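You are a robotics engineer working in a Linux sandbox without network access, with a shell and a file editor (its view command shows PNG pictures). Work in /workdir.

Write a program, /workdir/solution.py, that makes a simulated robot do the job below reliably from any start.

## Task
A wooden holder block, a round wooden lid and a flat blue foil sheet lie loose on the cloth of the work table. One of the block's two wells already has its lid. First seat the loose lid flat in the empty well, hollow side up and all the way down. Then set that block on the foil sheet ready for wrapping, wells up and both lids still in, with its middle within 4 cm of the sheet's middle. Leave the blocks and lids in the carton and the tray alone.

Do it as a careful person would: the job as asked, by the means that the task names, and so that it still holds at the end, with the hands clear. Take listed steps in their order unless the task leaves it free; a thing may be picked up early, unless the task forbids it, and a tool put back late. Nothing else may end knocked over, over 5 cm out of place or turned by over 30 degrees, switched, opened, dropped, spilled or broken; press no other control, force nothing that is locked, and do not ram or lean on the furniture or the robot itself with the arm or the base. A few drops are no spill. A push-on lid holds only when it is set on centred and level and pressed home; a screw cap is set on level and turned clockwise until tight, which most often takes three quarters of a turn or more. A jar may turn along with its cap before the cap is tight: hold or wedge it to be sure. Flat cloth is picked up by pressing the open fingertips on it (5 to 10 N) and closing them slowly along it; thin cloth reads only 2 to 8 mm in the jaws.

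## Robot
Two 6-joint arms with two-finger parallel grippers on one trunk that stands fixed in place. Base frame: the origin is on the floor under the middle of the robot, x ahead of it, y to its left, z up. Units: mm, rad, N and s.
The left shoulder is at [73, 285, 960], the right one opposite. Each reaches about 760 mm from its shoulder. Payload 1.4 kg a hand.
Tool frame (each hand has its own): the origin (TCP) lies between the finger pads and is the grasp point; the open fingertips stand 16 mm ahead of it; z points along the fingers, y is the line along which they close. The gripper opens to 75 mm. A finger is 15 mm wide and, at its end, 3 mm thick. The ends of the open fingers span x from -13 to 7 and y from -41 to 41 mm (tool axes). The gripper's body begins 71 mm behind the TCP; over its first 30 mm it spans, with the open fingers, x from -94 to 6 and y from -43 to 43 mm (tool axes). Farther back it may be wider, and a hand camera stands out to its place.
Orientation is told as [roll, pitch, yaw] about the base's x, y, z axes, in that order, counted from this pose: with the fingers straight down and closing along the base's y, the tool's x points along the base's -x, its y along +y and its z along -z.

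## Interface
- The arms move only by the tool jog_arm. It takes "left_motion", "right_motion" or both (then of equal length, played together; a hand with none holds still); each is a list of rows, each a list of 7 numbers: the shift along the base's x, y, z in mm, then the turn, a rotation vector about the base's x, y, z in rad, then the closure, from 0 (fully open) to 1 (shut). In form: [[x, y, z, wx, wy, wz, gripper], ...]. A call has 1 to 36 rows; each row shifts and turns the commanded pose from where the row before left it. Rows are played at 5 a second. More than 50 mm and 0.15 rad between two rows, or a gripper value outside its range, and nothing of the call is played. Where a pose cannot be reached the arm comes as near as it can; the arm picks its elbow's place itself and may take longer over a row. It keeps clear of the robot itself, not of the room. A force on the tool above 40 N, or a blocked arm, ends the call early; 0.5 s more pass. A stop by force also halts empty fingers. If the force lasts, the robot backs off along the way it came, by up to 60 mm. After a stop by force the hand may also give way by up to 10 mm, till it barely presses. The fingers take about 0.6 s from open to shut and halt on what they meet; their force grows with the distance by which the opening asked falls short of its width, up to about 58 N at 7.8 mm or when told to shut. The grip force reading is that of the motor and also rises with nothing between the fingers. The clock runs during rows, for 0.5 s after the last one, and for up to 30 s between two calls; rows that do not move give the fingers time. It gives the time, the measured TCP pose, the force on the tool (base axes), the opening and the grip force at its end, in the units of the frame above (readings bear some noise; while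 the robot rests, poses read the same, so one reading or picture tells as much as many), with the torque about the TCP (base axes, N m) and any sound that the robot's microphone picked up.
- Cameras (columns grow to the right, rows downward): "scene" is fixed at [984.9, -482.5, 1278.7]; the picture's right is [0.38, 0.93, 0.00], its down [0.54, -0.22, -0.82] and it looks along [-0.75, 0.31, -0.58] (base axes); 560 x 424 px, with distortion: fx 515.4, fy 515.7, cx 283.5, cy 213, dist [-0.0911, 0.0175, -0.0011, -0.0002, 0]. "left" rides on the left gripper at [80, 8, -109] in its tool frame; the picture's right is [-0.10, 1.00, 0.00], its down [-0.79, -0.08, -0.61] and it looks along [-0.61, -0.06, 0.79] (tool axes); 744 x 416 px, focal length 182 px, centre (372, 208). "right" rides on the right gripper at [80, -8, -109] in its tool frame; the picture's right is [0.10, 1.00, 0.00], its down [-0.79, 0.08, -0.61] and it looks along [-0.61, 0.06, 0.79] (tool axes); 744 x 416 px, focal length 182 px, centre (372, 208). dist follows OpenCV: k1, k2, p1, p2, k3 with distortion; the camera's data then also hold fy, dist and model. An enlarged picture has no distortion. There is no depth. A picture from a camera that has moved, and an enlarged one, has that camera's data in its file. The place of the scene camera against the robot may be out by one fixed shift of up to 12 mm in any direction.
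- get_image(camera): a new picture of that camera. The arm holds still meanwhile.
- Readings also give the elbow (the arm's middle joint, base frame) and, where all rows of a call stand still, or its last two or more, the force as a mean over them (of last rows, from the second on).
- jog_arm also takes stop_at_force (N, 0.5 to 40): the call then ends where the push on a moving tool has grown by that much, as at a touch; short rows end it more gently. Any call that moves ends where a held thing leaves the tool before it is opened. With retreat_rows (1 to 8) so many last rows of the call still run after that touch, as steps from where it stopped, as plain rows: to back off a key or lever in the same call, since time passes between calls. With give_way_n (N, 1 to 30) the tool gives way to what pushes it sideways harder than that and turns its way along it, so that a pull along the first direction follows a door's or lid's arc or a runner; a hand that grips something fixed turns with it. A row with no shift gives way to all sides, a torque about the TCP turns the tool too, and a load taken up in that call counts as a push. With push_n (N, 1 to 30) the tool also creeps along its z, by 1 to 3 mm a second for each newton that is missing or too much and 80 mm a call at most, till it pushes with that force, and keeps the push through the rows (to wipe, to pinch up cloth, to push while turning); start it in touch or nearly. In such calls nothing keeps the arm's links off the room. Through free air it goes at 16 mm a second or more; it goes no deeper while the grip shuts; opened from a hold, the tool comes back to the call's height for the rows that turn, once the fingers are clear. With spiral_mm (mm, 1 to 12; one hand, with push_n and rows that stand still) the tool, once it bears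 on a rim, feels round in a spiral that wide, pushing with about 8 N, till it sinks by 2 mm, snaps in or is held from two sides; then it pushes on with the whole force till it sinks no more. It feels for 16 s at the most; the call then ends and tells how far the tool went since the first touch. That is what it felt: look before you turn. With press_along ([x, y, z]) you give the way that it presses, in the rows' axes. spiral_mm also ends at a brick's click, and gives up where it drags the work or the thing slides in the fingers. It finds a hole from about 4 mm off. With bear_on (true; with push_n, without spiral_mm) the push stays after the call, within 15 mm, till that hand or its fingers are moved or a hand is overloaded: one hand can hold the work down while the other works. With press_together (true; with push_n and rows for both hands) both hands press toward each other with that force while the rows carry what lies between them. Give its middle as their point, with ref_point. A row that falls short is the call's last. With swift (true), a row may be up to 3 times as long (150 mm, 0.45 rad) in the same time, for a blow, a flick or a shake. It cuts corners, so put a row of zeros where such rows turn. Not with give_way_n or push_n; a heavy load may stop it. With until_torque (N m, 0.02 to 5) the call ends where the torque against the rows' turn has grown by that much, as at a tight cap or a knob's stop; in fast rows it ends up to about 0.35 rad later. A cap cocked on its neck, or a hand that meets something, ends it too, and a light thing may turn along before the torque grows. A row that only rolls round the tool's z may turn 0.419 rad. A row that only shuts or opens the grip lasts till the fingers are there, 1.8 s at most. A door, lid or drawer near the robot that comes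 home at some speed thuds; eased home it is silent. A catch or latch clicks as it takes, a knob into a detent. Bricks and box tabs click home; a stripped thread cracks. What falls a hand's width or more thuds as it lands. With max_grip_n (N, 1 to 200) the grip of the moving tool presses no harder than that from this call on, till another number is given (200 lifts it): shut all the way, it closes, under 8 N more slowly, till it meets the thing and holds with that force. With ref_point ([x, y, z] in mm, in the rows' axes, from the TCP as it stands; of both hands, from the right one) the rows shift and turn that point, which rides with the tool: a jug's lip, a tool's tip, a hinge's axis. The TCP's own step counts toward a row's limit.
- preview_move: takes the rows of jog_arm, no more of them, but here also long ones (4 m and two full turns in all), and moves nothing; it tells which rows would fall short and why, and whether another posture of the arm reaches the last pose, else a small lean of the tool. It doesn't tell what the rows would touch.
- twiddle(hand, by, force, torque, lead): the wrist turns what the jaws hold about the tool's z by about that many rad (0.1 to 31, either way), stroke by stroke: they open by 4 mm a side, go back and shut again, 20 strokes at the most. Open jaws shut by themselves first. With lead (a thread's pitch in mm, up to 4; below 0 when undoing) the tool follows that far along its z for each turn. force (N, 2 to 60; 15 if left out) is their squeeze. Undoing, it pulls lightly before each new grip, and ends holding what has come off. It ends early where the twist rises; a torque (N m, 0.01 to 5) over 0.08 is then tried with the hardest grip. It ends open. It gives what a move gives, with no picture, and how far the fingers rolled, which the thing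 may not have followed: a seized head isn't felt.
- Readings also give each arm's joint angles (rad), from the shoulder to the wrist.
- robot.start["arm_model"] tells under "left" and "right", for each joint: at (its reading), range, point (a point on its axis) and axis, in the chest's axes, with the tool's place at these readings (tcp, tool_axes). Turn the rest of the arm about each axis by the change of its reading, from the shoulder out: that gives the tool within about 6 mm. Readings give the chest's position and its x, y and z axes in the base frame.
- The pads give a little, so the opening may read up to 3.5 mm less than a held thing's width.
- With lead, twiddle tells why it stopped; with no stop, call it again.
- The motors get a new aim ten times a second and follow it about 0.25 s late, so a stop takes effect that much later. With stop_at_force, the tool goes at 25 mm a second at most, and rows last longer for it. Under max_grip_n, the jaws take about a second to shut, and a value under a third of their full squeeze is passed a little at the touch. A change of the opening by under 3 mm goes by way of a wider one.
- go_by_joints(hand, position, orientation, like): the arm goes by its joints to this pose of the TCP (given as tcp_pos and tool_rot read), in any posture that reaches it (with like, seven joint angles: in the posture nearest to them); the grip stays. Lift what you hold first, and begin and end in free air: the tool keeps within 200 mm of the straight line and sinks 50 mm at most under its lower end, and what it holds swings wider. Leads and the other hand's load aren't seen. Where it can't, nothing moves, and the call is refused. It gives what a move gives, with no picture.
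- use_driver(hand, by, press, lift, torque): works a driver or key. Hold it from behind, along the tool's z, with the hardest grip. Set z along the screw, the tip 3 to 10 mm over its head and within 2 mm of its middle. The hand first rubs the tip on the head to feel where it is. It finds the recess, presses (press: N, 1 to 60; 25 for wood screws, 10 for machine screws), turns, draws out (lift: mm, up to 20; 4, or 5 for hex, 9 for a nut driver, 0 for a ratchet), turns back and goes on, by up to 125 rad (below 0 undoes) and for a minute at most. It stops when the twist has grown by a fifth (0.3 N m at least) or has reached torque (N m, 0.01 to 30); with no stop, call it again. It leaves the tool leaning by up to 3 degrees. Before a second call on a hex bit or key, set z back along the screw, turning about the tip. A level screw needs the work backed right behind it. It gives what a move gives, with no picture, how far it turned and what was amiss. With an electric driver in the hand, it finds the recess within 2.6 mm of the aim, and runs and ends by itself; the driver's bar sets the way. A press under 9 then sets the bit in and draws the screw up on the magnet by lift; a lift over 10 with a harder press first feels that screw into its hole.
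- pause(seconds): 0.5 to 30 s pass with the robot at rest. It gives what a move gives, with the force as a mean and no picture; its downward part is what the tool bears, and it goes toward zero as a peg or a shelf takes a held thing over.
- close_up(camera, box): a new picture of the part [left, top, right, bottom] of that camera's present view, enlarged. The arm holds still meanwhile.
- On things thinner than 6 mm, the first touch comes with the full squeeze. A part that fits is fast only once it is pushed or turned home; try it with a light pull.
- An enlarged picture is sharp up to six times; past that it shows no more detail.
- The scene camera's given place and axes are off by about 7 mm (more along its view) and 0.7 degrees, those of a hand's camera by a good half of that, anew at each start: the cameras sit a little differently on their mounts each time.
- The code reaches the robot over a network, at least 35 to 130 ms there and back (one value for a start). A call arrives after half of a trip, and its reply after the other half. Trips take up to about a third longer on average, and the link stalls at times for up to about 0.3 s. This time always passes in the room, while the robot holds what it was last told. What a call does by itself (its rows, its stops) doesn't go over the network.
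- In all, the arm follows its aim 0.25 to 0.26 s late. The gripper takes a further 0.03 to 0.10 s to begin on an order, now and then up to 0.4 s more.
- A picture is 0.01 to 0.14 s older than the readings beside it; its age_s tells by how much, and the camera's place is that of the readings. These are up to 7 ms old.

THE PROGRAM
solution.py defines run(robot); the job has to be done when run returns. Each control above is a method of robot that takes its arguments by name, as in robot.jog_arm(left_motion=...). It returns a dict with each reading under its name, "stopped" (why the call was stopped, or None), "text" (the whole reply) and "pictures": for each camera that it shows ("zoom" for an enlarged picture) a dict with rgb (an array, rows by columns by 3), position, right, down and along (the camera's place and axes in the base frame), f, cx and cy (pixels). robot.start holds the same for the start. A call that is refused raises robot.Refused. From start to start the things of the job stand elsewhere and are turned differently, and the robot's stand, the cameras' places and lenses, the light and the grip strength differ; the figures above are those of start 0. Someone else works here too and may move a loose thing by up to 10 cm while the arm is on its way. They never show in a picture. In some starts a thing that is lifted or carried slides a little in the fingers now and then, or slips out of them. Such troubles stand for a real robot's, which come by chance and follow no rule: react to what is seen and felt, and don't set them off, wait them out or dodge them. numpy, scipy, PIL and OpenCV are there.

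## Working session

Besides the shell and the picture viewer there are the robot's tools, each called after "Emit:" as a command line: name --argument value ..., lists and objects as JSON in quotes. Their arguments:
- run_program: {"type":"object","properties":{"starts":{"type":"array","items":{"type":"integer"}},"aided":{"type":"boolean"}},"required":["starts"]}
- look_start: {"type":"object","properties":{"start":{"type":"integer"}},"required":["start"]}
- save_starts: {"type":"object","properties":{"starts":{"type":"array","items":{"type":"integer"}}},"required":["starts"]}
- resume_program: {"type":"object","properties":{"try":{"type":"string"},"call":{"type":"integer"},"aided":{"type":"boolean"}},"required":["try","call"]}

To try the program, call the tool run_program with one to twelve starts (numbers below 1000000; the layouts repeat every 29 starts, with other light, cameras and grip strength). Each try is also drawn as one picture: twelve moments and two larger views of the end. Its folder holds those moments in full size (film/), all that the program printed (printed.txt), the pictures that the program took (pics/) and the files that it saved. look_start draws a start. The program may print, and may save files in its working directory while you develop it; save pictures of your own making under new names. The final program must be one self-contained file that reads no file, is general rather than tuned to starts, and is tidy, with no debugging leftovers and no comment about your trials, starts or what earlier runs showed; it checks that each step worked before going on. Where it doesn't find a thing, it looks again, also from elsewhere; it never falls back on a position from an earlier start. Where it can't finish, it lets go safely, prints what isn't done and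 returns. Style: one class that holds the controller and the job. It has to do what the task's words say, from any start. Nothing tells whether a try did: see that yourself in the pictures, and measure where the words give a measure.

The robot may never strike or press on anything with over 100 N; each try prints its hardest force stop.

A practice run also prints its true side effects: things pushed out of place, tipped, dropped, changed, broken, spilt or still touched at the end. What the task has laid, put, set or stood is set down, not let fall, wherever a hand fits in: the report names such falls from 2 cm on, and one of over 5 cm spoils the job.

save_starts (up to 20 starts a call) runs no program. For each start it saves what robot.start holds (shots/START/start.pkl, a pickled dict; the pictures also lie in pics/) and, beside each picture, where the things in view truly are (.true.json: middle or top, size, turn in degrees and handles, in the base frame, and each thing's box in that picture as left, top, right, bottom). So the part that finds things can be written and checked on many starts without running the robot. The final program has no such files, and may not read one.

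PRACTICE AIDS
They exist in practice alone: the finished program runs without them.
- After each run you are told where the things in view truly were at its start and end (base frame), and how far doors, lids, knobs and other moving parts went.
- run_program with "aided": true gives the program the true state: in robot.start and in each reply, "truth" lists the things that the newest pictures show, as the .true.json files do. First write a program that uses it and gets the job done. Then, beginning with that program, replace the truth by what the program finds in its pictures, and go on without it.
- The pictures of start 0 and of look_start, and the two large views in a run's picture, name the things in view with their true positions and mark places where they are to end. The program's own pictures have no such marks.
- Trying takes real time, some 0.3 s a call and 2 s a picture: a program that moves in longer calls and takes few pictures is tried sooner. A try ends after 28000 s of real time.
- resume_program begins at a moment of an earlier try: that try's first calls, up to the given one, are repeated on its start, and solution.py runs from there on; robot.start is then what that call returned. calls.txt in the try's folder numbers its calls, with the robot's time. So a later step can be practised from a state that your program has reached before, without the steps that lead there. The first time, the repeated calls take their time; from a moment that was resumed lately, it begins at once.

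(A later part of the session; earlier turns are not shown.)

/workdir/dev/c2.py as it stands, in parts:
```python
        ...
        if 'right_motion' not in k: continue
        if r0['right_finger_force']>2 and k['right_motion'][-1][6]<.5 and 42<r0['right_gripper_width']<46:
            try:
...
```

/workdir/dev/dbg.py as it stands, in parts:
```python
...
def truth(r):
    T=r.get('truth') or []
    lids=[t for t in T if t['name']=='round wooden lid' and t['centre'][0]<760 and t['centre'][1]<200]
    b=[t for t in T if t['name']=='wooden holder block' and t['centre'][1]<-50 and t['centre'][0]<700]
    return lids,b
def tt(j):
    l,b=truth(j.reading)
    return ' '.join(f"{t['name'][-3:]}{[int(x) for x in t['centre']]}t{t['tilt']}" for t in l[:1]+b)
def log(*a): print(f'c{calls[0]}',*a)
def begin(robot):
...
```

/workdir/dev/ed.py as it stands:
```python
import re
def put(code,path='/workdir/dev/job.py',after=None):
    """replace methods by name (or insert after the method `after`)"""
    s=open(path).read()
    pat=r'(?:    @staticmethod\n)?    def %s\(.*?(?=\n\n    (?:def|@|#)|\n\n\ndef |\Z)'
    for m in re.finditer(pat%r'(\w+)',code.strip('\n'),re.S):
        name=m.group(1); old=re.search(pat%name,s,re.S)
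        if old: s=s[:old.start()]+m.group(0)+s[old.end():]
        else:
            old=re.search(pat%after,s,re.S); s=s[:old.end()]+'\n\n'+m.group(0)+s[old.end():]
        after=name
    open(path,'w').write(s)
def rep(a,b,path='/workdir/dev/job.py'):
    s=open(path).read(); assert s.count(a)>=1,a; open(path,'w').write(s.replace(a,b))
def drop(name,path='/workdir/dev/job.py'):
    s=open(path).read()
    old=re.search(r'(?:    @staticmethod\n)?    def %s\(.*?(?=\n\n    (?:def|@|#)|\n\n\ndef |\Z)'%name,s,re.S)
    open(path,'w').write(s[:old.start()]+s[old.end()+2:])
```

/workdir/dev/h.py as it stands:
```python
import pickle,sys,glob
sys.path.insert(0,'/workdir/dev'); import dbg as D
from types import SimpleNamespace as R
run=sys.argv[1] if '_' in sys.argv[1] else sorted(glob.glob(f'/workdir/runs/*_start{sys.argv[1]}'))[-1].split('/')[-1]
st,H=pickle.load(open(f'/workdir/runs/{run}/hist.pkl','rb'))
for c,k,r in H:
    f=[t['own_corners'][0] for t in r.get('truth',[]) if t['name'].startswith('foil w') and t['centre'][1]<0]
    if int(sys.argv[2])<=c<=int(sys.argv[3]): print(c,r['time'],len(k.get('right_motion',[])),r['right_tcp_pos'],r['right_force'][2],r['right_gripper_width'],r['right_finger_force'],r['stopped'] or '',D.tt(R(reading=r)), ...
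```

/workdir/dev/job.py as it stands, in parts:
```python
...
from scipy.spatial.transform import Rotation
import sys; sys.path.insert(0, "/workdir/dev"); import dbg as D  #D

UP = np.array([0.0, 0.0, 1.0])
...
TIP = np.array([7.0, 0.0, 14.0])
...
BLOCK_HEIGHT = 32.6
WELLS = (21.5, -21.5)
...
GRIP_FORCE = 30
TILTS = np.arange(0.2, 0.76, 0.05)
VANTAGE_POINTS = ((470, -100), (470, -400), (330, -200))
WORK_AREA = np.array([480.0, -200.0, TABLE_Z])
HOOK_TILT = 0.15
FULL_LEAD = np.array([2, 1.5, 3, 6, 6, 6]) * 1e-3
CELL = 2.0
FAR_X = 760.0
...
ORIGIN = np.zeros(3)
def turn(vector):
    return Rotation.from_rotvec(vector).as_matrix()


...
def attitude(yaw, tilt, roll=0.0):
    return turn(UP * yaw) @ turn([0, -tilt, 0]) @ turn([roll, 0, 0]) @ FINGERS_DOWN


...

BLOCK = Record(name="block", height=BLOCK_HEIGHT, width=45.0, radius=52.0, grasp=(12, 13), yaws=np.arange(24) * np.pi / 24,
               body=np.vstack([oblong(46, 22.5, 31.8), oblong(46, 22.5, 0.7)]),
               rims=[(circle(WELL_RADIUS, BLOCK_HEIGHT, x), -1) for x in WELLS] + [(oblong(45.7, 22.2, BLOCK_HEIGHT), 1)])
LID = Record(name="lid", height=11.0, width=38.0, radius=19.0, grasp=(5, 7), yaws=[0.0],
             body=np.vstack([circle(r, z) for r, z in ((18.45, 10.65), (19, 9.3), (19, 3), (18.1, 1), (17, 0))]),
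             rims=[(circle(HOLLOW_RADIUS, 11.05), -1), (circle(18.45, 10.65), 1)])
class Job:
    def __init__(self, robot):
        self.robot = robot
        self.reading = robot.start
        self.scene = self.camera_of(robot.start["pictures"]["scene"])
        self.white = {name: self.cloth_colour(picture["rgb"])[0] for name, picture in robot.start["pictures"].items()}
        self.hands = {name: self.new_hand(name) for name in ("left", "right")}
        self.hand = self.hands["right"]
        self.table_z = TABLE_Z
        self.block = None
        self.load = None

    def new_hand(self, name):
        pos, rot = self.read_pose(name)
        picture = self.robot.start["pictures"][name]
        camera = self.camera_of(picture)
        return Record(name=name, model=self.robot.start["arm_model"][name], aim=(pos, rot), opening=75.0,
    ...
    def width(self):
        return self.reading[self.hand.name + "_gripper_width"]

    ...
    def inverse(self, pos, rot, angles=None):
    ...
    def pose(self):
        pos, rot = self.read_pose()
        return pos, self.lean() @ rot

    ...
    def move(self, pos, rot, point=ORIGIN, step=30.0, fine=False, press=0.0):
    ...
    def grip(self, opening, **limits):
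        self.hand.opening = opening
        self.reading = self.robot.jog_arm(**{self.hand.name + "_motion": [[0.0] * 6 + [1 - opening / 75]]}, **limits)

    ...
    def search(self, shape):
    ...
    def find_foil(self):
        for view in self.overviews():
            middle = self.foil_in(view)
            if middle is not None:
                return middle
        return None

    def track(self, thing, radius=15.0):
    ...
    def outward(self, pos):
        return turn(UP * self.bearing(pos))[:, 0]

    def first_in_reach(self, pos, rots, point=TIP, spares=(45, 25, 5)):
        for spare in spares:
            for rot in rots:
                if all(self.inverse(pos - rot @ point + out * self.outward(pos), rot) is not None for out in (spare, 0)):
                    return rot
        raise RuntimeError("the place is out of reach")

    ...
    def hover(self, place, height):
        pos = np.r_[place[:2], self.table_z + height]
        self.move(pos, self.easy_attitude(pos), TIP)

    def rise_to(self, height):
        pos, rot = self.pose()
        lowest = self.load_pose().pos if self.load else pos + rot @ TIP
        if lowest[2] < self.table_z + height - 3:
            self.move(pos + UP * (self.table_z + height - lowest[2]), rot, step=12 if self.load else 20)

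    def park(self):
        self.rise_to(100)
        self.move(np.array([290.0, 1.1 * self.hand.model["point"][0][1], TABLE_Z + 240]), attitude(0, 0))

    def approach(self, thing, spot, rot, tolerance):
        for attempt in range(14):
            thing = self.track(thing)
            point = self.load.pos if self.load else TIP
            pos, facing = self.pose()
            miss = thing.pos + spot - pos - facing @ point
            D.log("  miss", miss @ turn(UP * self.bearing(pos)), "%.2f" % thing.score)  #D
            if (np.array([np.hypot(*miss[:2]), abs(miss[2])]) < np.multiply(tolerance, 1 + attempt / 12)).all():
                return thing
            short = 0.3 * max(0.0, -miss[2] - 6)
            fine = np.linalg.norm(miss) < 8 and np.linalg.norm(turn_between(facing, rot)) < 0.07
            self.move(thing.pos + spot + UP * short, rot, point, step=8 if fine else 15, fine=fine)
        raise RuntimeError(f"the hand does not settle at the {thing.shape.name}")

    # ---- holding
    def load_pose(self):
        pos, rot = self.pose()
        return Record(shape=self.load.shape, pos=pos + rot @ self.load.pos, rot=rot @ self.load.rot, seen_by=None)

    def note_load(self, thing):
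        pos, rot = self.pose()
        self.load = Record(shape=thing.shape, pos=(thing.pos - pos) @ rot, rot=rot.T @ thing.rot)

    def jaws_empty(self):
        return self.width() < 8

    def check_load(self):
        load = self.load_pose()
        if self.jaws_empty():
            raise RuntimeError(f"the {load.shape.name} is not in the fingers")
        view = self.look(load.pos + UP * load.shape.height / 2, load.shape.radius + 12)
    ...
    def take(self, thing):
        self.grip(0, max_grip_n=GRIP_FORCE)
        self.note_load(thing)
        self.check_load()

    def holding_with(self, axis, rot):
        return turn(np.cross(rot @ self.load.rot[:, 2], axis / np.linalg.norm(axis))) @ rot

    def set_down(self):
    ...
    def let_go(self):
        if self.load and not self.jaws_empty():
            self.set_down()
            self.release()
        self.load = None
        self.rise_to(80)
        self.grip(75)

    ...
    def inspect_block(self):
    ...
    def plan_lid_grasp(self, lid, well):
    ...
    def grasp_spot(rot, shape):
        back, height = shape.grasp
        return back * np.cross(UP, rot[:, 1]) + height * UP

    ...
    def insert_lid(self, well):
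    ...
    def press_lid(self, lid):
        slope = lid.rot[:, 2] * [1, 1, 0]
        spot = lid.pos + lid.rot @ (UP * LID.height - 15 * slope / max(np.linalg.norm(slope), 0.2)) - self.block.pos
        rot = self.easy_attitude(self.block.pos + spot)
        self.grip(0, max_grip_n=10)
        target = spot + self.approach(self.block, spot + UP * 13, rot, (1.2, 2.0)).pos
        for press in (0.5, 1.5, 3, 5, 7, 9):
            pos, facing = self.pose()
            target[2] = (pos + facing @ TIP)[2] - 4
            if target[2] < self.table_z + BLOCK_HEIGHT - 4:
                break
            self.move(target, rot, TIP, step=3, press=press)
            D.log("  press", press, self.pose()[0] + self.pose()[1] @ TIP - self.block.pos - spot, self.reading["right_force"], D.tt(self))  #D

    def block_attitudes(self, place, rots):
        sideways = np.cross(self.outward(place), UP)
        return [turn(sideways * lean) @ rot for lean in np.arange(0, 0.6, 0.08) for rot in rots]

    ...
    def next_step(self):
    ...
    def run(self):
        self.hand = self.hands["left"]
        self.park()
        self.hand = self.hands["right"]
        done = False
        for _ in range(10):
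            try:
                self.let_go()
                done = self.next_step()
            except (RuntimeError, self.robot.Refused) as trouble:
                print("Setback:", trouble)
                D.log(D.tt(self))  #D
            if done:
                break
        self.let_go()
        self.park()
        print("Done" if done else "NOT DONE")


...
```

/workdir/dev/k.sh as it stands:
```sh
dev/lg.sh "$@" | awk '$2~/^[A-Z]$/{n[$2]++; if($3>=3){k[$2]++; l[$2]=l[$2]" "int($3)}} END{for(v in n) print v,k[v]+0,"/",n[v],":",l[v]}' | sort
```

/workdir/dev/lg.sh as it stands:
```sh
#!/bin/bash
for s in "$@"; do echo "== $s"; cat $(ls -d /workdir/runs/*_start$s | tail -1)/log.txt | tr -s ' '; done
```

View /workdir/runs/030_start0/side.png

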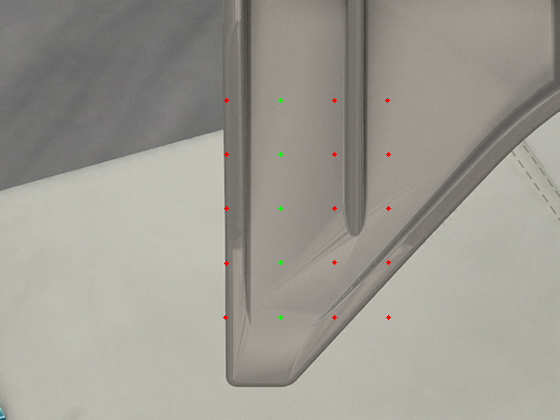

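```bash
cd /workdir && cat > solution.py <<'E'
import sys; sys.path.insert(0,'/workdir/dev')
from job import *
def state(j):
    l,b=D.truth(j.reading); b=b[0]
    d=min([np.linalg.norm(np.subtract(t['centre'],b['centre']))+t['tilt'] for t in l]+[99])
    return np.r_[b['centre'],b['yaw'],b['tilt'],d]
def tip(j):
    p,r=j.pose(); return p+r@TIP
def sink(j,target,rot):
    for i in range(6):
        z=tip(j)[2]
        j.move(np.r_[target[:2],max(z-6,min(z-1.5,target[2]))],rot,TIP,step=3,fine=True,press=.3)
        if z-tip(j)[2]<.6 and z<target[2]+2: break
def run(robot):
    D.begin(robot); j=Job(robot); log=D.log; D.log=lambda *a:0
    j.inspect_block(); foil=j.find_foil(); rot=attitude(0,.15); g=np.random.default_rng(D.START)
    spot=np.array([-7.,0,BLOCK_HEIGHT+3])
    j.move(j.block.pos+spot+UP*30,rot,TIP); j.grip(13)
    for n in range(3):
        b=j.approach(j.block,spot,rot,(1.5,1.5)); s0=state(j)
        sink(j,b.pos+spot-9.6*UP,rot); b=j.track(b); log('sunk',tip(j)-b.pos,j.reading['right_force'],state(j)-s0)
        j.grip(0,max_grip_n=30); j.note_load(b); log('grip',j.width(),j.reading['right_finger_force'],state(j)-s0)
        j.rise_to(18); j.check_load(); log('up',j.width(),tip(j)-j.load_pose().pos,state(j)-s0)
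        j.move(foil+np.r_[g.uniform(-15,15,2),15],rot,j.load.pos)
        j.set_down(); j.move(*j.pose(),fine=True)
        j.block=j.load_pose(); j.load=None
        for i in range(8):
            if i: j.grip(0)
            s1=state(j); t=j.reading['time']; F=j.reading['right_force'][2]; z=j.pose()[0][2]; w=j.width()
            j.grip(12)
            t=j.reading['time']-t; s2=state(j)
            log('AB'[i>0],abs(s2-s1)[[0,1,3,4,5]].max(),F,'%.1f %.1f'%(t,j.pose()[0][2]-z),s2-s1,w)
        j.rise_to(45); s1=state(j); log('L',abs(s2-s1)[[0,1,3,4,5]].max())
    j.hover(np.array([300,-250]),330)
    D.end(robot)
E
```

```text
(no output)
```

Emit:
run_program --starts '[4]' --aided true

```text
start 4: the program crashed; ended at 20 s after 22 calls; force stops 0; side effects: block is still touched; picture: runs/031_start4/film.png
truly, at the start (base frame, mm): round wooden lid middle [587.0, -125.0, 725.0], turned -35.0 degrees; block top [565.0, -229.0, 735.0], turned -90.0 degrees; wooden holder block middle [565.0, -250.0, 736.0], turned -90.0 degrees; foil wrapping sheet middle [515.0, -440.0, 721.0], its own corners [[430.0, -355.0, 720.0], [441.0, -531.0, 722.0], [599.0, -525.0, 720.0], [590.0, -346.0, 720.0]], 100% lying open; round wooden lid middle [565.0, -272.0, 740.0], turned -90.0 degrees
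truly, at the end (base frame, mm): round wooden lid middle [587.0, -125.0, 725.0], turned -35.0 degrees; block top [562.0, -229.0, 745.0], turned -90.0 degrees; wooden holder block middle [562.0, -251.0, 747.0], turned -90.0 degrees; foil wrapping sheet middle [515.0, -440.0, 721.0], its own corners [[430.0, -355.0, 720.0], [441.0, -531.0, 722.0], [599.0, -525.0, 720.0], [590.0, -346.0, 720.0]], 100% lying open; round wooden lid middle [562.0, -273.0, 751.0], turned -90.0 degrees; dusting rag middle [824.0, -294.0, 727.0], its own corners [[794.0, -341.0, 730.0], [771.0, -330.0, 722.0], [814.0, -273.0, 731.0], [801.0, -249.0, 721.0]], 32% lying open; tape strip middle [686.0, -535.0, 786.0], turned -91.0 degrees; tape strip middle [686.0, -586.0, 786.0], turned -91.0 degrees; tape roll middle [760.0, -561.0, 782.0], turned to 0.0 degrees (shut 0.0, open 360.0); tape dispenser middle [766.0, -562.0, 756.0], turned -91.0 degrees
truly, parts that move: tape roll turns from 0 (shut) to 360 (open) degrees: 0 at the start, 0 to 0 on the way, 0 at the end
Traceback (most recent call last):
  File "solution.py", line 23, in run
    j.rise_to(18); j.check_load(); log('up',j.width(),tip(j)-j.load_pose().pos,state(j)-s0)
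                   ~~~~~~~~~~~~^^
  File "/workdir/dev/job.py", line 565, in check_load
    raise RuntimeError(f"the {load.shape.name} is not in the fingers")
RuntimeError: the block is not in the fingers
```

```bash
cd /workdir; dev/lg.sh 4 | cut -c1-110; ls runs/031_start4/*.jpg | tr '\n' ' '
```

```text
== 4
tips [ 8.9 2.2 10. ] [3.4 3.8] 0.47
c20 sunk [-6.7 0.8 27.4] [-8.1, 0.1, 2.5] [0. 0. 0. 0. 0. 0.]
c21 grip 2.8 31.8 [ 0. -1. 0. 0. 0. 0.]
runs/031_start4/o002_block.jpg runs/031_start4/o004_tips.jpg runs/031_start4/o006_block.jpg runs/031_start4/o007_block.jpg runs/031_start4/o011_block.jpg runs/031_start4/o013_block.jpg runs/031_start4/o015_block.jpg runs/031_start4/o017_block.jpg runs/031_start4/o020_block.jpg 
```

```bash
cd /workdir && sed -i 's/return self.width() < 8/return self.width() < 1/' dev/job.py
```

```text
(no output)
```

Emit:
run_program --starts '[4]' --aided true

```text
start 4: the program ran to its end; ended at 126 s after 112 calls; force stops 0; side effects: none; picture: runs/032_start4/film.png
truly, at the start (base frame, mm): round wooden lid middle [587.0, -125.0, 725.0], turned -35.0 degrees; block top [565.0, -229.0, 735.0], turned -90.0 degrees; wooden holder block middle [565.0, -250.0, 736.0], turned -90.0 degrees; foil wrapping sheet middle [515.0, -440.0, 721.0], its own corners [[430.0, -355.0, 720.0], [441.0, -531.0, 722.0], [599.0, -525.0, 720.0], [590.0, -346.0, 720.0]], 100% lying open; round wooden lid middle [565.0, -272.0, 740.0], turned -90.0 degrees
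truly, at the end (base frame, mm): round wooden lid middle [587.0, -125.0, 725.0], turned -35.0 degrees; block top [519.0, -423.0, 735.0], turned -90.0 degrees; wooden holder block middle [519.0, -444.0, 737.0], turned -90.0 degrees; foil wrapping sheet middle [507.0, -442.0, 721.0], its own corners [[415.0, -365.0, 720.0], [442.0, -541.0, 722.0], [600.0, -519.0, 720.0], [572.0, -341.0, 720.0]], 100% lying open; round wooden lid middle [519.0, -465.0, 741.0], turned -95.0 degrees
truly, parts that move: tape roll turns from 0 (shut) to 360 (open) degrees: 0 at the start, 0 to 0 on the way, 0 at the end; gift box lid turns from 0 (shut) to 100 (open) degrees: -0 at the start, -0 to -0 on the way, -0 at the end; near storage box clip turns from 0 (shut) to 70 (open) degrees: 0 at the start, 0 to 0 on the way, 0 at the end
 calls 112 t 126.0
```

```bash
cd /workdir; dev/lg.sh 4 | cut -c1-110; ls runs/032_start4/*load.jpg | tr '\n' ' '
```

```text
== 4
tips [ 8.9 2.2 10. ] [3.4 3.7] 0.47
c20 sunk [-7.4 0.5 27.5] [-4.3, -0.4, 2.3] [ 0. 0. 0. 0. 0. -1.]
c21 grip 2.8 32.3 [0. 0. 0. 0. 0. 0.]
c23 up 2.8 [-7.1 0. 27.6] [-2. 0. 16. 0. 1. 1.]
c30 A 0.1570764638233797 0.1 1.0 0.1 [ 0. 0. -1. 0. 0. 0.2] 2.8
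c32 B 0.0 -0.1 1.3 0.0 [0. 0. 0. 0. 0. 0.] 2.5
c34 B 0.0 0.1 1.0 0.1 [0. 0. 0. 0. 0. 0.] 2.5
c36 B 0.0 1.5 1.0 0.2 [0. 0. 0. 0. 0. 0.] 2.5
c38 B 0.0 0.2 1.3 0.0 [0. 0. 0. 0. 0. 0.] 2.5
c40 B 0.0 0.4 1.0 0.2 [0. 0. 0. 0. 0. 0.] 2.5
c42 B 0.0 -0.1 1.0 -0.2 [0. 0. 0. 0. 0. 0.] 2.5
c44 B 0.0 0.3 1.1 0.0 [0. 0. 0. 0. 0. 0.] 2.5
c45 L 1.0
c52 sunk [-8.3 0.9 27.1] [-2.6, 0.4, 2.8] [ 0. 0. -1. 0. 0. 0.]
c53 grip 2.5 51.7 [ 5. -1. 0. 0. 1. 2.2]
c55 up 2.8 [-7. 0. 26.9] [ 3. 0. 12. 0. 1. 2.]
c61 A 2.0 -0.6 1.0 -0.1 [-1. 2. 0. 0. -2. -1.2] 2.8
c63 B 1.0 0.0 1.0 -0.2 [1. 0. 0. 0. 0. 1.] 2.8
c65 B 1.0 1.6 1.4 0.3 [ 0. 0. -1. 0. -1. -1.] 2.5
c67 B 1.0 -1.0 1.4 0.0 [ 0. 0. 0. 0. -1. -1.] 2.5
c69 B 0.0 0.3 1.4 0.0 [0. 0. 0. 0. 0. 0.] 2.5
c71 B 0.0 0.4 1.0 0.0 [0. 0. 0. 0. 0. 0.] 2.5
c73 B 0.0 0.4 1.0 0.0 [0. 0. 0. 0. 0. 0.] 2.5
c75 B 0.0 -0.5 1.3 0.0 [0. 0. 0. 0. 0. 0.] 2.5
c76 L 1.0
c87 sunk [-7.7 -0.2 27.3] [-1.8, 0.1, 1.9] [ 0. 0. -1. 0. 0. 0.]
c88 grip 2.8 32.3 [ 4. -2. 0. 1. 1. 0.]
c90 up 2.8 [-6.8 -0.1 27. ] [ 0. -1. 12. 1. 0. -1.]
c96 A 1.0 0.0 1.0 0.1 [ 0. 0. -1. 0. -1. -1.] 2.8
c98 B 0.0 0.4 1.2 0.0 [0. 0. 0. 0. 0. 0.] 2.5
c100 B 0.0 1.7 1.0 0.0 [0. 0. 0. 0. 0. 0.] 2.5
c102 B 0.0 -0.7 1.3 0.0 [0. 0. 0. 0. 0. 0.] 2.5
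c104 B 0.0 0.7 1.3 0.0 [0. 0. 0. 0. 0. 0.] 2.5
c106 B 0.0 0.3 1.0 0.0 [0. 0. 0. 0. 0. 0.] 2.5
c108 B 0.0 -0.3 1.1 0.0 [0. 0. 0. 0. 0. 0.] 2.5
c110 B 0.0 0.5 1.0 0.0 [0. 0. 0. 0. 0. 0.] 2.5
c111 L 0.0
runs/032_start4/o023_load.jpg runs/032_start4/o055_load.jpg runs/032_start4/o090_load.jpg 
```

```bash
cd /workdir && cat > solution.py <<'E'
import sys; sys.path.insert(0,'/workdir/dev')
from job import *
def state(j):
    l,b=D.truth(j.reading); b=b[0]
    d=max([t['centre'][2]-b['centre'][2]+t['tilt'] for t in l]+[0])
    f=[t['own_corners'] for t in j.reading['truth'] if t['name'].startswith('foil w') and t['centre'][1]<0]
    return np.r_[b['centre'],b['yaw'],b['tilt'],d,np.array(f[0])[:,:2].ravel() if f else np.full(8,np.nan)]
def tip(j):
    p,r=j.pose(); return p+r@TIP
def sink(j,target,rot):
    for i in range(6):
        z=tip(j)[2]
        j.move(np.r_[target[:2],max(z-6,min(z-1.5,target[2]))],rot,TIP,step=3,fine=True,press=.3)
        if z-tip(j)[2]<.6 and z<target[2]+3: break
def run(robot):
    D.begin(robot); j=Job(robot); log=D.log; D.log=lambda *a:0; D.overlay=lambda *a:0
    s=[None]
    def note(v,*a):
        n=state(j); d=n-s[0]; s[0]=n
        log(v,abs(d[[0,1,3,4,5]]).max(),abs(d[6:]).max(),d[:6],*a)
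    for i in range(6):
        try:
            j.let_go()
            if all(l and l.seated for l in j.inspect_block()): break
            j.next_step()
        except RuntimeError as e: pass
    foil=j.find_foil(); rot=attitude(0,.15); g=np.random.default_rng(D.START)
    spot=np.array([-7.,0,BLOCK_HEIGHT+3])
    j.move(j.block.pos+spot+UP*30,rot,TIP); j.grip(13)
    for n in range(10):
      try:
        b=j.approach(j.block,spot,rot,(2,2)); s[0]=state(j)
        sink(j,b.pos+spot-9.6*UP,rot); note('S')
        j.grip(0,max_grip_n=30); j.note_load(j.track(b)); note('G',j.width())
        j.rise_to(18)
        j.move(foil+np.r_[g.uniform(-15,15,2),15],rot,j.load.pos); s[0]=state(j)
        j.set_down(); j.move(*j.pose(),fine=True); note('D')
        j.block=j.load_pose(); j.load=None
        for i in range(4):
            if i: j.grip(0); note('H')
            j.grip(12); note('AB'[i>0])
        j.rise_to(40); note('L')
        if s[0][4]>30: break
      except RuntimeError as e:
        print(str(e)[-30:],D.tt(j))
        try: j.grip(j.hand.opening); j.let_go(); j.block=None; j.inspect_block(); j.move(j.block.pos+spot+UP*30,rot,TIP); j.grip(13)
        except RuntimeError: break
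    j.hover(np.array([400,-350]),130)
    D.end(robot)
E
```

```text
(no output)
```

Emit:
run_program --starts '[0,24,27,22]' --aided true

```text
start 0: the program ran to its end; ended at 294 s after 283 calls; force stops 0; side effects: none; picture: runs/033_start0/film.png
truly, at the start (base frame, mm): round wooden lid middle [518.0, -120.0, 725.0], turned -68.0 degrees; block top [565.0, -229.0, 735.0], turned -90.0 degrees; wooden holder block middle [565.0, -250.0, 736.0], turned -90.0 degrees; foil wrapping sheet middle [515.0, -440.0, 721.0], its own corners [[430.0, -355.0, 720.0], [441.0, -531.0, 722.0], [599.0, -525.0, 720.0], [590.0, -346.0, 720.0]], 100% lying open; round wooden lid middle [565.0, -272.0, 740.0], turned -90.0 degrees
truly, at the end (base frame, mm): round wooden lid middle [530.0, -411.0, 741.0], turned -81.0 degrees; block top [531.0, -411.0, 735.0], turned -92.0 degrees; wooden holder block middle [530.0, -433.0, 737.0], turned -92.0 degrees; foil wrapping sheet middle [513.0, -442.0, 721.0], its own corners [[430.0, -356.0, 720.0], [438.0, -534.0, 721.0], [597.0, -529.0, 720.0], [590.0, -349.0, 720.0]], 100% lying open; round wooden lid middle [529.0, -454.0, 741.0], turned -88.0 degrees; tape strip middle [685.0, -586.0, 786.0], turned -91.0 degrees; tape roll middle [760.0, -562.0, 782.0], turned to 0.0 degrees (shut 0.0, open 360.0); tape dispenser middle [766.0, -562.0, 756.0], turned -91.0 degrees
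truly, parts that move: tape roll turns from 0 (shut) to 360 (open) degrees: 0 at the start, 0 to 0 on the way, 0 at the end; gift box lid turns from 0 (shut) to 100 (open) degrees: -0 at the start, -0 to -0 on the way, -0 at the end; near storage box clip turns from 0 (shut) to 70 (open) degrees: 0 at the start, 0 to 0 on the way, 0 at the end
d pose is now the measured one lid[525, -412, 741]t0 ock[524, -434, 73|d pose is now the measured one lid[522, -422, 741]t0 ock[521, -443, 73 calls 283 t 294.3

start 24: the program ran to its end; ended at 289 s after 270 calls; force stops 0; side effects: none; picture: runs/033_start24/film.png
truly, at the start (base frame, mm): round wooden lid middle [409.0, -168.0, 725.0], turned -176.0 degrees; block top [465.0, -229.0, 735.0], turned -90.0 degrees; wooden holder block middle [465.0, -250.0, 736.0], turned -90.0 degrees; foil wrapping sheet middle [415.0, -440.0, 721.0], its own corners [[330.0, -355.0, 720.0], [341.0, -531.0, 722.0], [499.0, -525.0, 720.0], [490.0, -346.0, 720.0]], 100% lying open; round wooden lid middle [465.0, -272.0, 740.0], turned -90.0 degrees; tape strip middle [586.0, -535.0, 786.0], turned -91.0 degrees; tape strip middle [586.0, -586.0, 786.0], turned -91.0 degrees; tape roll middle [660.0, -561.0, 782.0], turned to 0.0 degrees (shut 0.0, open 360.0); tape dispenser middle [666.0, -562.0, 756.0], turned -91.0 degrees
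truly, at the end (base frame, mm): round wooden lid middle [410.0, -418.0, 740.0], turned 171.0 degrees; block top [411.0, -419.0, 735.0], turned -93.0 degrees; wooden holder block middle [409.0, -440.0, 736.0], turned -93.0 degrees; foil wrapping sheet middle [411.0, -440.0, 721.0], its own corners [[326.0, -354.0, 720.0], [336.0, -532.0, 722.0], [494.0, -526.0, 720.0], [486.0, -347.0, 723.0]], 100% lying open; round wooden lid middle [408.0, -462.0, 740.0], turned -102.0 degrees; tape strip middle [586.0, -535.0, 786.0], turned -91.0 degrees; tape strip middle [586.0, -586.0, 786.0], turned -91.0 degrees; tape roll middle [660.0, -561.0, 782.0], turned to 0.0 degrees (shut 0.0, open 360.0); dusting rag middle [724.0, -294.0, 727.0], its own corners [[694.0, -341.0, 730.0], [671.0, -330.0, 722.0], [714.0, -273.0, 731.0], [701.0, -249.0, 721.0]], 32% lying open; tape dispenser middle [666.0, -562.0, 756.0], turned -91.0 degrees; gift box lid middle [676.0, -693.0, 792.0], turned to -0.0 degrees (shut 0.0, open 100.0)
truly, parts that move: tape roll turns from 0 (shut) to 360 (open) degrees: 0 at the start, 0 to 0 on the way, 0 at the end; gift box lid turns from 0 (shut) to 100 (open) degrees: -0 at the start, -0 to -0 on the way, -0 at the end; near storage box clip turns from 0 (shut) to 70 (open) degrees: 0 at the start, 0 to 0 on the way, 0 at the end
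d pose is now the measured one lid[418, -414, 741]t0 ock[416, -435, 73 calls 270 t 288.5

start 27: the program ran to its end; ended at 291 s after 284 calls; force stops 0; side effects: none; picture: runs/033_start27/film.png
truly, at the start (base frame, mm): round wooden lid middle [596.0, -80.0, 725.0], turned 176.0 degrees; block top [565.0, -179.0, 735.0], turned -90.0 degrees; wooden holder block middle [565.0, -200.0, 736.0], turned -90.0 degrees; foil wrapping sheet middle [515.0, -390.0, 721.0], its own corners [[430.0, -305.0, 720.0], [441.0, -481.0, 722.0], [599.0, -475.0, 720.0], [590.0, -296.0, 720.0]], 100% lying open; round wooden lid middle [565.0, -222.0, 740.0], turned -90.0 degrees; tape strip middle [686.0, -485.0, 786.0], turned -91.0 degrees; tape strip middle [686.0, -536.0, 786.0], turned -91.0 degrees
truly, at the end (base frame, mm): round wooden lid middle [528.0, -366.0, 741.0], turned 157.0 degrees; block top [529.0, -366.0, 735.0], turned -89.0 degrees; wooden holder block middle [529.0, -388.0, 737.0], turned -89.0 degrees; foil wrapping sheet middle [513.0, -393.0, 721.0], its own corners [[432.0, -304.0, 721.0], [434.0, -482.0, 724.0], [594.0, -482.0, 720.0], [592.0, -302.0, 720.0]], 100% lying open; round wooden lid middle [530.0, -410.0, 741.0], turned -103.0 degrees; tape strip middle [686.0, -485.0, 786.0], turned -91.0 degrees; tape strip middle [686.0, -536.0, 786.0], turned -91.0 degrees; tape roll middle [760.0, -511.0, 782.0], turned to 0.0 degrees (shut 0.0, open 360.0); tape dispenser middle [766.0, -512.0, 756.0], turned -91.0 degrees
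truly, parts that move: tape roll turns from 0 (shut) to 360 (open) degrees: 0 at the start, 0 to 0 on the way, 0 at the end; gift box lid turns from 0 (shut) to 100 (open) degrees: -0 at the start, -0 to -0 on the way, -0 at the end; near storage box clip turns from 0 (shut) to 70 (open) degrees: 0 at the start, 0 to 0 on the way, 0 at the end
d pose is now the measured one lid[527, -358, 741]t0 ock[528, -379, 73|d pose is now the measured one lid[504, -365, 741]t0 ock[505, -386, 73 calls 284 t 290.8

start 22: the program ran to its end; ended at 291 s after 266 calls; force stops 0; side effects: none; picture: runs/033_start22/film.png
truly, at the start (base frame, mm): round wooden lid middle [474.0, -94.0, 725.0], turned 59.0 degrees; block top [565.0, -229.0, 735.0], turned -90.0 degrees; wooden holder block middle [565.0, -250.0, 736.0], turned -90.0 degrees; foil wrapping sheet middle [515.0, -440.0, 721.0], its own corners [[430.0, -355.0, 720.0], [441.0, -531.0, 722.0], [599.0, -525.0, 720.0], [590.0, -346.0, 720.0]], 100% lying open; round wooden lid middle [565.0, -272.0, 740.0], turned -90.0 degrees
truly, at the end (base frame, mm): round wooden lid middle [522.0, -430.0, 741.0], turned 57.0 degrees; block top [522.0, -429.0, 735.0], turned -90.0 degrees; wooden holder block middle [522.0, -450.0, 737.0], turned -90.0 degrees; foil wrapping sheet middle [503.0, -436.0, 721.0], its own corners [[408.0, -363.0, 720.0], [442.0, -537.0, 722.0], [599.0, -509.0, 720.0], [565.0, -332.0, 720.0]], 100% lying open; round wooden lid middle [522.0, -472.0, 741.0], turned -101.0 degrees; tape strip middle [686.0, -535.0, 786.0], turned -91.0 degrees; tape strip middle [685.0, -586.0, 786.0], turned -91.0 degrees; tape roll middle [760.0, -562.0, 782.0], turned to 0.0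 degrees (shut 0.0, open 360.0); tape dispenser middle [766.0, -562.0, 756.0], turned -91.0 degrees
truly, parts that move: tape roll turns from 0 (shut) to 360 (open) degrees: 0 at the start, 0 to 0 on the way, 0 at the end; gift box lid turns from 0 (shut) to 100 (open) degrees: -0 at the start, -0 to -0 on the way, -0 at the end; near storage box clip turns from 0 (shut) to 70 (open) degrees: 0 at the start, 0 to 0 on the way, 0 at the end
d pose is now the measured one lid[518, -406, 741]t0 ock[518, -428, 73|d pose is now the measured one lid[526, -431, 741]t0 ock[526, -452, 73 calls 266 t 290.8
```

```bash
cd /workdir; S="0 24 27 22"; bash dev/k.sh $S; dev/lg.sh $S | awk '/^==/ || ($2~/^[A-Z]$/ && ($3>=6||$4>=6))'
```

```text
A 15 / 33 :  4 3 5 9 4 3 10 4 3 4 8 3 6 5 9
B 8 / 99 :  3 3 4 5 3 3 5 4
D 19 / 33 :  6 8 6 4 3 7 5 5 3 5 4 3 4 8 4 5 3 3 5
G 24 / 40 :  3 5 4 4 6 7 9 5 4 10 4 3 4 5 5 6 9 7 3 8 4 4 4 12
H 13 / 99 :  3 3 4 3 5 3 3 3 5 5 4 3 3
L 1 / 33 :  4
S 0 / 40 : 
== 0
c69 D 6.0 2.0 [ 6. -3. -21. 0. 0. 0.]
c135 D 8.0 1.0 [ 8. 0. -18. 0. 1. 0.]
c226 D 6.0 2.0 [ 6. -2. -17. 0. 1. 1.]
c241 G 6.0 2.0 [ 3. -1. 0. 0. 1. 6.] 2.8
== 24
c82 G 7.0 0.0 [2. 0. 2. 0. 3. 7.] 2.8
c124 G 9.0 1.0 [2. 0. 1. 1. 2. 9.] 2.8
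c131 A 9.0 1.0 [ 2. 0. -1. 0. -2. -9.]
c174 D 7.0 0.0 [ 7. -1. -13. 0. 1. 0.]
c233 G 10.0 2.0 [ 2. -2. 1. 0. 1. 10.] 2.8
c240 A 10.0 1.0 [ 0. 1. -1. 0. -3. -10.]
== 27
c246 G 6.0 0.0 [ 2. -2. 1. -2. 0. 6.] 2.8
c253 A 8.0 1.0 [ 3. 1. 0. -1. 0. -8.]
c275 D 8.0 0.0 [ 8. -1. -14. 0. 1. 1.]
== 22
c63 G 9.0 0.0 [0. 0. 1. 0. 1. 9.] 2.6
c85 G 7.0 1.0 [ 4. -1. 1. 0. 2. 7.] 2.6
c91 A 6.0 1.0 [ 2. -1. -1. 1. -3. -6.]
c127 G 8.0 1.0 [4. 0. 1. 1. 1. 8.] 2.9
c230 G 12.0 2.0 [ 6. -2. 1. 1. 1. 12.] 2.9
c237 A 9.0 0.0 [ 1. 0. 0. 0. 0. -9.]
```

```bash
cd /workdir && dev/lg.sh 0 24 27 22 | grep -E '^==|STOPPED' | cut -c1-70; for s in 27 22 24; do for c in $(grep STOPPED runs/033_start$s/log.txt | cut -d' ' -f1 | tr -d c); do echo "-- $s"; python3 dev/h.py $s $((c-3)) $((c+1)) | sed 's/stopped in \(row [0-9]*\).*measured one/STOP \1/' | cut -c1-125; done; done
```

```text
== 0
== 24
== 27
== 22
```

```bash
cd /workdir && for s in 0 27 22 24; do echo "-- $s"; python3 dev/h.py $s 0 999 | sed 's/stopped in \(row [0-9]*\).*measured one/STOP \1/' | grep -B2 -A1 STOP | sed 's/lid.*ock/ /' | cut -c1-95; done
```

```text
-- 0
106 103.1 1 [507.2, -450.6, 765.3] 2.9 2.8 30.5   [508, -445, 736]t0 [430.0, -355.0, 720.0]
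108 104.7 5 [507.7, -450.8, 780.4] -2.8 2.8 29.8   [508, -446, 750]t0 [430.0, -355.0, 720.0]
109 106.6 4 [530.5, -423.7, 782.7] -0.4 0.0 44.0 STOP row 4  [524, -434, 737]t0 [430.0, -355.0,
110 107.3 1 [530.5, -423.7, 782.6] 0.7 0.0 44.5   [524, -434, 737]t0 [430.0, -355.0, 720.0]
--
197 199.3 2 [525.4, -448.7, 764.9] 1.7 12.4 0.0   [527, -445, 736]t0 [430.0, -354.0, 720.0]
198 200.9 1 [525.6, -449.0, 765.2] 1.6 2.8 30.3   [527, -445, 737]t1 [430.0, -354.0, 720.0]
200 203.3 5 [525.5, -448.9, 784.1] -0.3 0.0 44.2 STOP row 5  [521, -443, 737]t0 [430.0, -354.0,
201 204.1 1 [525.5, -448.9, 784.2] -0.6 0.0 44.3   [521, -443, 737]t0 [430.0, -354.0, 720.0]
-- 27
112 105.5 5 [502.7, -392.1, 779.1] -2.6 2.8 29.1   [504, -389, 751]t0 [431.0, -303.0, 720.0]
113 106.6 2 [526.7, -377.1, 781.4] -0.3 0.0 41.9   [528, -379, 737]t0 [431.0, -303.0, 720.0]
114 107.4 5 [526.6, -377.4, 781.4] 1.1 0.0 42.7 STOP row 2  [528, -379, 737]t0 [431.0, -303.0, 
115 108.1 1 [526.6, -377.4, 781.4] 0.1 0.0 42.3   [528, -379, 737]t0 [431.0, -303.0, 720.0]
--
224 226.3 6 [527.9, -374.7, 782.8] -1.9 2.8 28.5   [529, -373, 754]t0 [432.0, -303.0, 721.0]
225 227.4 2 [507.1, -390.0, 781.9] -0.6 0.0 2.3   [505, -386, 737]t0 [431.0, -304.0, 721.0]
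226 228.3 9 [507.0, -388.9, 780.7] 0.5 0.0 42.4 STOP row 2  [505, -386, 737]t0 [431.0, -304.0, 
227 229.1 1 [507.0, -388.9, 780.7] -0.3 0.0 42.1   [505, -386, 737]t0 [431.0, -304.0, 721.0]
-- 22
104 103.1 1 [507.7, -436.6, 762.6] 3.0 2.6 50.5   [512, -439, 737]t2 [423.0, -359.0, 720.0]
106 104.8 5 [504.8, -436.3, 774.4] -1.9 2.9 31.4   [508, -438, 748]t1 [413.0, -361.0, 720.0]
107 106.8 2 [515.2, -425.2, 772.7] -0.6 0.0 39.4 STOP row 2  [518, -428, 737]t0 [413.0, -361.0,
108 107.5 1 [515.1, -425.3, 772.7] -0.2 0.0 39.7   [518, -428, 737]t0 [413.0, -361.0, 720.0]
--
186 197.5 2 [522.3, -449.5, 762.1] 1.9 11.5 0.0   [526, -451, 736]t0 [412.0, -361.0, 720.0]
187 199.2 1 [526.5, -451.2, 762.3] 2.4 2.9 31.5   [529, -452, 737]t1 [411.0, -361.0, 720.0]
189 201.9 6 [525.2, -451.2, 777.9] 0.5 0.0 39.1 STOP row 6  [526, -452, 737]t0 [411.0, -361.0, 
190 202.7 1 [525.2, -451.2, 778.0] -0.6 0.0 40.0   [526, -452, 737]t0 [411.0, -361.0, 720.0]
-- 24
101 100.2 2 [415.6, -439.1, 763.3] 2.5 11.8 0.2   [420, -436, 736]t0 [329.0, -356.0, 720.0]
102 101.2 1 [416.5, -439.9, 763.4] 4.4 2.5 58.3   [420, -436, 737]t0 [329.0, -356.0, 720.0]
104 103.7 5 [416.0, -439.4, 781.0] 0.0 0.0 45.3 STOP row 5  [416, -435, 737]t0 [328.0, -356.0, 
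105 104.5 1 [416.0, -439.3, 781.0] 0.2 0.0 45.7   [416, -435, 737]t0 [328.0, -356.0, 720.0]
```

```bash
cd /workdir && cat > dev/c3.py <<'E'
import pickle,sys,glob,json,numpy as np
sys.path.insert(0,'/workdir/dev'); import dbg as D
from job import *
st=pickle.load(open('/workdir/shots/0/start.pkl','rb'))
j=Job(Record(start=st))
sh=np.array(j.hand.model['point'][0][:2]); print(sh, np.round(j.hand.model['range'],2).tolist())
R={}
for tilt in (0,.1,.2,.3,.4,.5,.6,.75,.85):
    r=400
    while j.inverse(np.r_[sh+[r,0],727]-attitude(0,tilt)@TIP,attitude(0,tilt)) is not None: r+=4
    r2=400
    while j.inverse(np.r_[sh+[r2,0],805]-attitude(0,tilt)@TIP,attitude(0,tilt)) is not None: r2+=4
    print(tilt,r,r2,end='; '); R[tilt]=r2
L=[]
for s in range(29):
    T=json.load(open(glob.glob(f'/workdir/shots/{s}/pics/*scene.true.json')[0])); T=T if isinstance(T,list) else list(T.values())[0]
    l=[t for t in T if t['name']=='round wooden lid' and t['centre'][2]<730 and t['centre'][0]<700]
    if l: L.append(l[0]['centre'][:2])
L=np.array(L); print(np.sort(np.linalg.norm(L-sh,axis=1)).round())
g=np.random.default_rng(0); a=g.uniform(0,6.3,(500,1)); P=(L[None]+(g.uniform(50,100,(500,1))*np.c_[np.cos(a),np.sin(a)])[:,None]).reshape(-1,2)
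for t in (.75,.85):
    far=np.linalg.norm(P-sh,axis=1)>R[t]-10; print(t,far.mean(),(far&(np.linalg.norm(P-sh*[1,-1],axis=1)>R[t]-10)).mean())
for f in sorted(glob.glob('/workdir/runs/*/hist.pkl')):
    try: st,H=pickle.load(open(f,'rb'))
    except Exception: continue
    p=None
    for c,k,r in H[:14]:
        l=[t['centre'] for t in D.truth(r)[0] if t['centre'][2]<727]
        if l:
            if p is not None and np.linalg.norm(np.subtract(l[0],p))>15: print(f.split('/')[-2],c,p,l[0])
            p=l[0]
E
python3 dev/c3.py
```

```text
[  60. -300.] [[-2.58, 3.02], [-1.54, 2.06], [0.0, 0.0], [0.03, 3.05], [-1.54, 1.54], [0.03, 3.11], [-2.06, 2.06]]
0 488 476; 0.1 512 504; 0.2 540 528; 0.3 564 556; 0.4 588 580; 0.5 616 608; 0.6 640 632; 0.75 676 672; 0.85 696 692; Traceback (most recent call last):
  File "/workdir/dev/c3.py", line 17, in <module>
    l=[t for t in T if t['name']=='round wooden lid' and t['centre'][2]<730 and t['centre'][0]<700]
                  ^
TypeError: 'float' object is not iterable
```

```bash
cd /workdir && sed -i 's/else list(T.values())\[0\]/else [v for v in T.values() if isinstance(v,list) and v and isinstance(v[0],dict)][0]/' dev/c3.py && python3 dev/c3.py | tail -n +2 | cut -c1-400
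```

```text
0 488 476; 0.1 512 504; 0.2 540 528; 0.3 564 556; 0.4 588 580; 0.5 616 608; 0.6 640 632; 0.75 676 672; 0.85 696 692; [333. 342. 362. 373. 374. 388. 395. 410. 429. 449. 455. 462. 463. 471. 483. 491. 492. 494. 506. 531. 542. 542. 545. 555. 574. 579. 588. 591. 598.]
0.75 0.014896551724137931 0.005517241379310344
0.85 0.0025517241379310347 0.0006206896551724138
021_start21 16 [349.0, -135.0, 725.0] [312.0, -210.0, 725.0]
```

```bash
cd /workdir && cp dev/job.py dev/job_side.py && PYTHONPATH=dev python3 - <<'E'
from ed import *
rep('TILTS = np.arange(0.2, 0.76, 0.05)','TILTS = np.arange(0.2, 0.86, 0.05)')
rep('grasp=(12, 13), yaws','grasp=(6, 28.3), gaps=(9,), yaws')
rep('grasp=(5, 7), yaws','grasp=(5, 7), gaps=(4, 11), yaws')
rep('HOOK_TILT = 0.15\n','HOOK_TILT = 0.15\nCARRY_HEIGHT = 16.0\n')
rep('''        self.load = None

    def new_hand''','''        self.load = None
        self.lid_taken_at = None
        self.open_well = ORIGIN
        self.lid_seated = False

    def new_hand''')
put('''
    def rise_to(self, height):
        pos, rot = self.pose()
        tip = pos + rot @ TIP
        rise = self.table_z + height - (self.load_pose().pos if self.load else tip)[2]
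        if rise > 3:
            leans = [turn(lean * np.cross(self.outward(tip), UP)) @ rot for lean in np.arange(0, 0.5, 0.04)]
            rot = self.first_in_reach(tip + UP * rise, leans, spares=(0,))
            self.move(tip + UP * rise, rot, TIP, step=12 if self.load else 20)

    def set_down(self, place):
        rot = self.pose()[1]
        stalls = 0
        for _ in range(25):
            z = self.load_pose().pos[2]
            drop = np.clip(0.5 * (z - self.table_z), 3, 8)
            self.move(np.r_[place[:2], z - drop], rot, self.load.pos, step=4, press=0.3 + stalls)
            D.log("  down", self.load_pose().pos, self.reading[self.hand.name + "_force"], D.tt(self))  #D
            stalls = stalls + 1 if z - self.load_pose().pos[2] < 1.2 else 0
            if stalls > (z > self.table_z + 7):
                return

    def release(self):
        self.move(*self.pose(), fine=True)
        width = self.width()
        for gap in self.load.shape.gaps:
            self.grip(min(75.0, width + gap))
            D.log("  open", self.reading["time"], self.pose()[0], D.tt(self))  #D
        self.load = None

    def let_go(self):
        if self.load:
            self.grip(0)
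        if self.load and not self.jaws_empty():
            if self.load.shape is LID:
                self.rise_to(BLOCK_HEIGHT + 10)
                pos, rot = self.lid_taken_at
                self.move(pos + UP * (BLOCK_HEIGHT + 10), rot, step=20)
            self.set_down(self.load_pose().pos)
            self.release()
        self.load = None
        self.rise_to(80)
        self.grip(75)

    def pick_up_lid(self, lid, well):
        self.move(np.r_[lid.pos[:2], self.table_z + 80], self.plan_lid_grasp(lid, well), TIP)
        lid = self.track(lid, 45)
        rot = self.plan_lid_grasp(lid, well)
        self.grip(LID.width + 14)
        lid = self.approach(lid, self.grasp_spot(rot, LID), rot, (2.0, 0.8))
        self.lid_taken_at = self.pose()
        self.take(lid)
        self.rise_to(max(lid.pos[2] - self.table_z, BLOCK_HEIGHT) + 10)
        self.check_load()

    def carry_block(self, foil):
        bearing = self.bearing(self.block.pos)
        yaw = bearing + (np.arctan2(self.block.rot[1, 0], self.block.rot[0, 0]) - bearing) % np.pi - np.pi / 2
        farthest = max(self.block.pos, foil, key=lambda place: place @ self.outward(place) - self.shoulder() @ self.outward(place))
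        rot = self.first_in_reach(farthest + UP * 50, [attitude(yaw, tilt - 0.05) for tilt in TILTS], spares=(25, 5))
        spot = self.grasp_spot(rot, BLOCK)
        D.log("pinch tilt %.2f" % np.arccos(-rot[2, 2]))  #D
        self.move(self.block.pos + spot + UP * 40, rot, TIP)
        self.grip(13)
        self.approach(self.block, spot + UP * 8, rot, (1.5, 2.0))
        self.take(self.approach(self.block, spot, rot, (2.0, 0.7)))
        D.log("pinched", self.pose()[0] + self.pose()[1] @ TIP - self.load_pose().pos, D.tt(self))  #D
        self.block = None
        self.rise_to(CARRY_HEIGHT)
        for _ in range(3):
            self.check_load()
            rot = self.holding_with(UP, self.pose()[1])
            self.move(np.r_[foil[:2], self.table_z + CARRY_HEIGHT], rot, self.load.pos, step=20)
            D.log("over", self.load_pose().pos, D.tt(self))  #D
            seen = self.find_foil()
            if seen is None or np.linalg.norm(seen - foil) < 12:
                break
            foil = seen
        self.check_load()
        self.set_down(foil)
        self.block = self.load_pose()
        self.release()
        D.log("set", D.tt(self))  #D

    def next_step(self):
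        lids = self.inspect_block()
        open_wells = [well * self.block.rot[:, 0] for well, lid in zip(WELLS, lids) if not (lid and lid.seated)]
        self.lid_seated = not open_wells
        if open_wells:
            self.open_well = max(open_wells, key=lambda offset: offset @ self.open_well)
            well = self.block.pos + self.open_well + UP * BLOCK_HEIGHT
            lid = max((lid for lid in lids if lid and not lid.seated), key=lambda lid: lid.score, default=None)
            if lid and (lid.slope > 0 or lid.pos[2] < well[2] - 1):
                self.press_lid(lid)
            else:
                self.pick_up_lid(lid or self.search(LID), well)
                self.insert_lid(well)
            return False
        foil = self.find_foil()
        if foil is None:
            raise RuntimeError("the foil sheet is not to be seen")
        if np.linalg.norm(foil - self.block.pos) < 22:
            return True
        self.carry_block(foil)
        return False

    def bearing(self, pos):
        x, y, _ = pos - self.shoulder()
        return np.arctan2(y, x)
''')
put('''
    def shoulder(self):
        return np.add(self.reading["chest position"], self.hand.model["point"][0])
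''',after='width')
rep('key=lambda place: place @ self.outward(place) - self.shoulder() @ self.outward(place))','key=lambda place: np.linalg.norm(place - self.shoulder()))')
rep('1.1 * self.hand.model["point"][0][1]','1.1 * self.shoulder()[1]')
drop('block_attitudes')
rep('''        self.let_go()
        self.park()
''','''        for step in (self.let_go, self.park):
            try:
                step()
            except (RuntimeError, self.robot.Refused) as trouble:
                print("Setback:", trouble)
''')
rep('''def tt(j):
    l,b=truth(j.reading)
    return ' '.join(f"{t['name'][-3:]}{[int(x) for x in t['centre']]}t{t['tilt']}" for t in l[:1]+b)''','''def tt(j):
    l,b=truth(j.reading)
    return ' '.join(f"{t['name'][-3:]}{[int(x) for x in t['centre']]}t{t['tilt']}" for t in l[:1]+b)+''.join(' T%d'%t['tilt'] for t in l[1:2])''','/workdir/dev/dbg.py')
E
cp dev/job.py solution.py; grep -n "bearing(" dev/job.py | cut -c1-140
```

```text
512:    def bearing(self, pos):
517:        return turn(UP * self.bearing(pos))[:, 0]
527:        return self.first_in_reach(pos, [attitude(self.bearing(pos), tilt) for tilt in TILTS])
552:            D.log("  miss", miss @ turn(UP * self.bearing(pos)), "%.2f" % thing.score)  #D
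667:        at_well = self.first_in_reach(well + UP * 7, [attitude(self.bearing(well), tilt - HOOK_TILT) for tilt in TILTS])
675:                rot = attitude(self.bearing(lid.pos) + swing, tilt)
682:        D.log("plan tilt %.2f swing %.2f" % (np.arccos(-rot[2, 2]), np.arctan2(-rot[0, 1], rot[1, 1]) - self.bearing(lid.pos)))  #D
703:        rot = attitude(self.bearing(well), np.arccos(-self.pose()[1][2, 2]))
713:                D.log("  hook", (self.load_pose().pos - well) @ turn(UP * self.bearing(well)), D.tt(self))  #D
716:            D.log(" in", (self.load_pose().pos - well) @ turn(UP * self.bearing(well)), np.degrees(self.block.rot[:2, 2]), D.tt(self))  
738:        bearing = self.bearing(self.block.pos)
```

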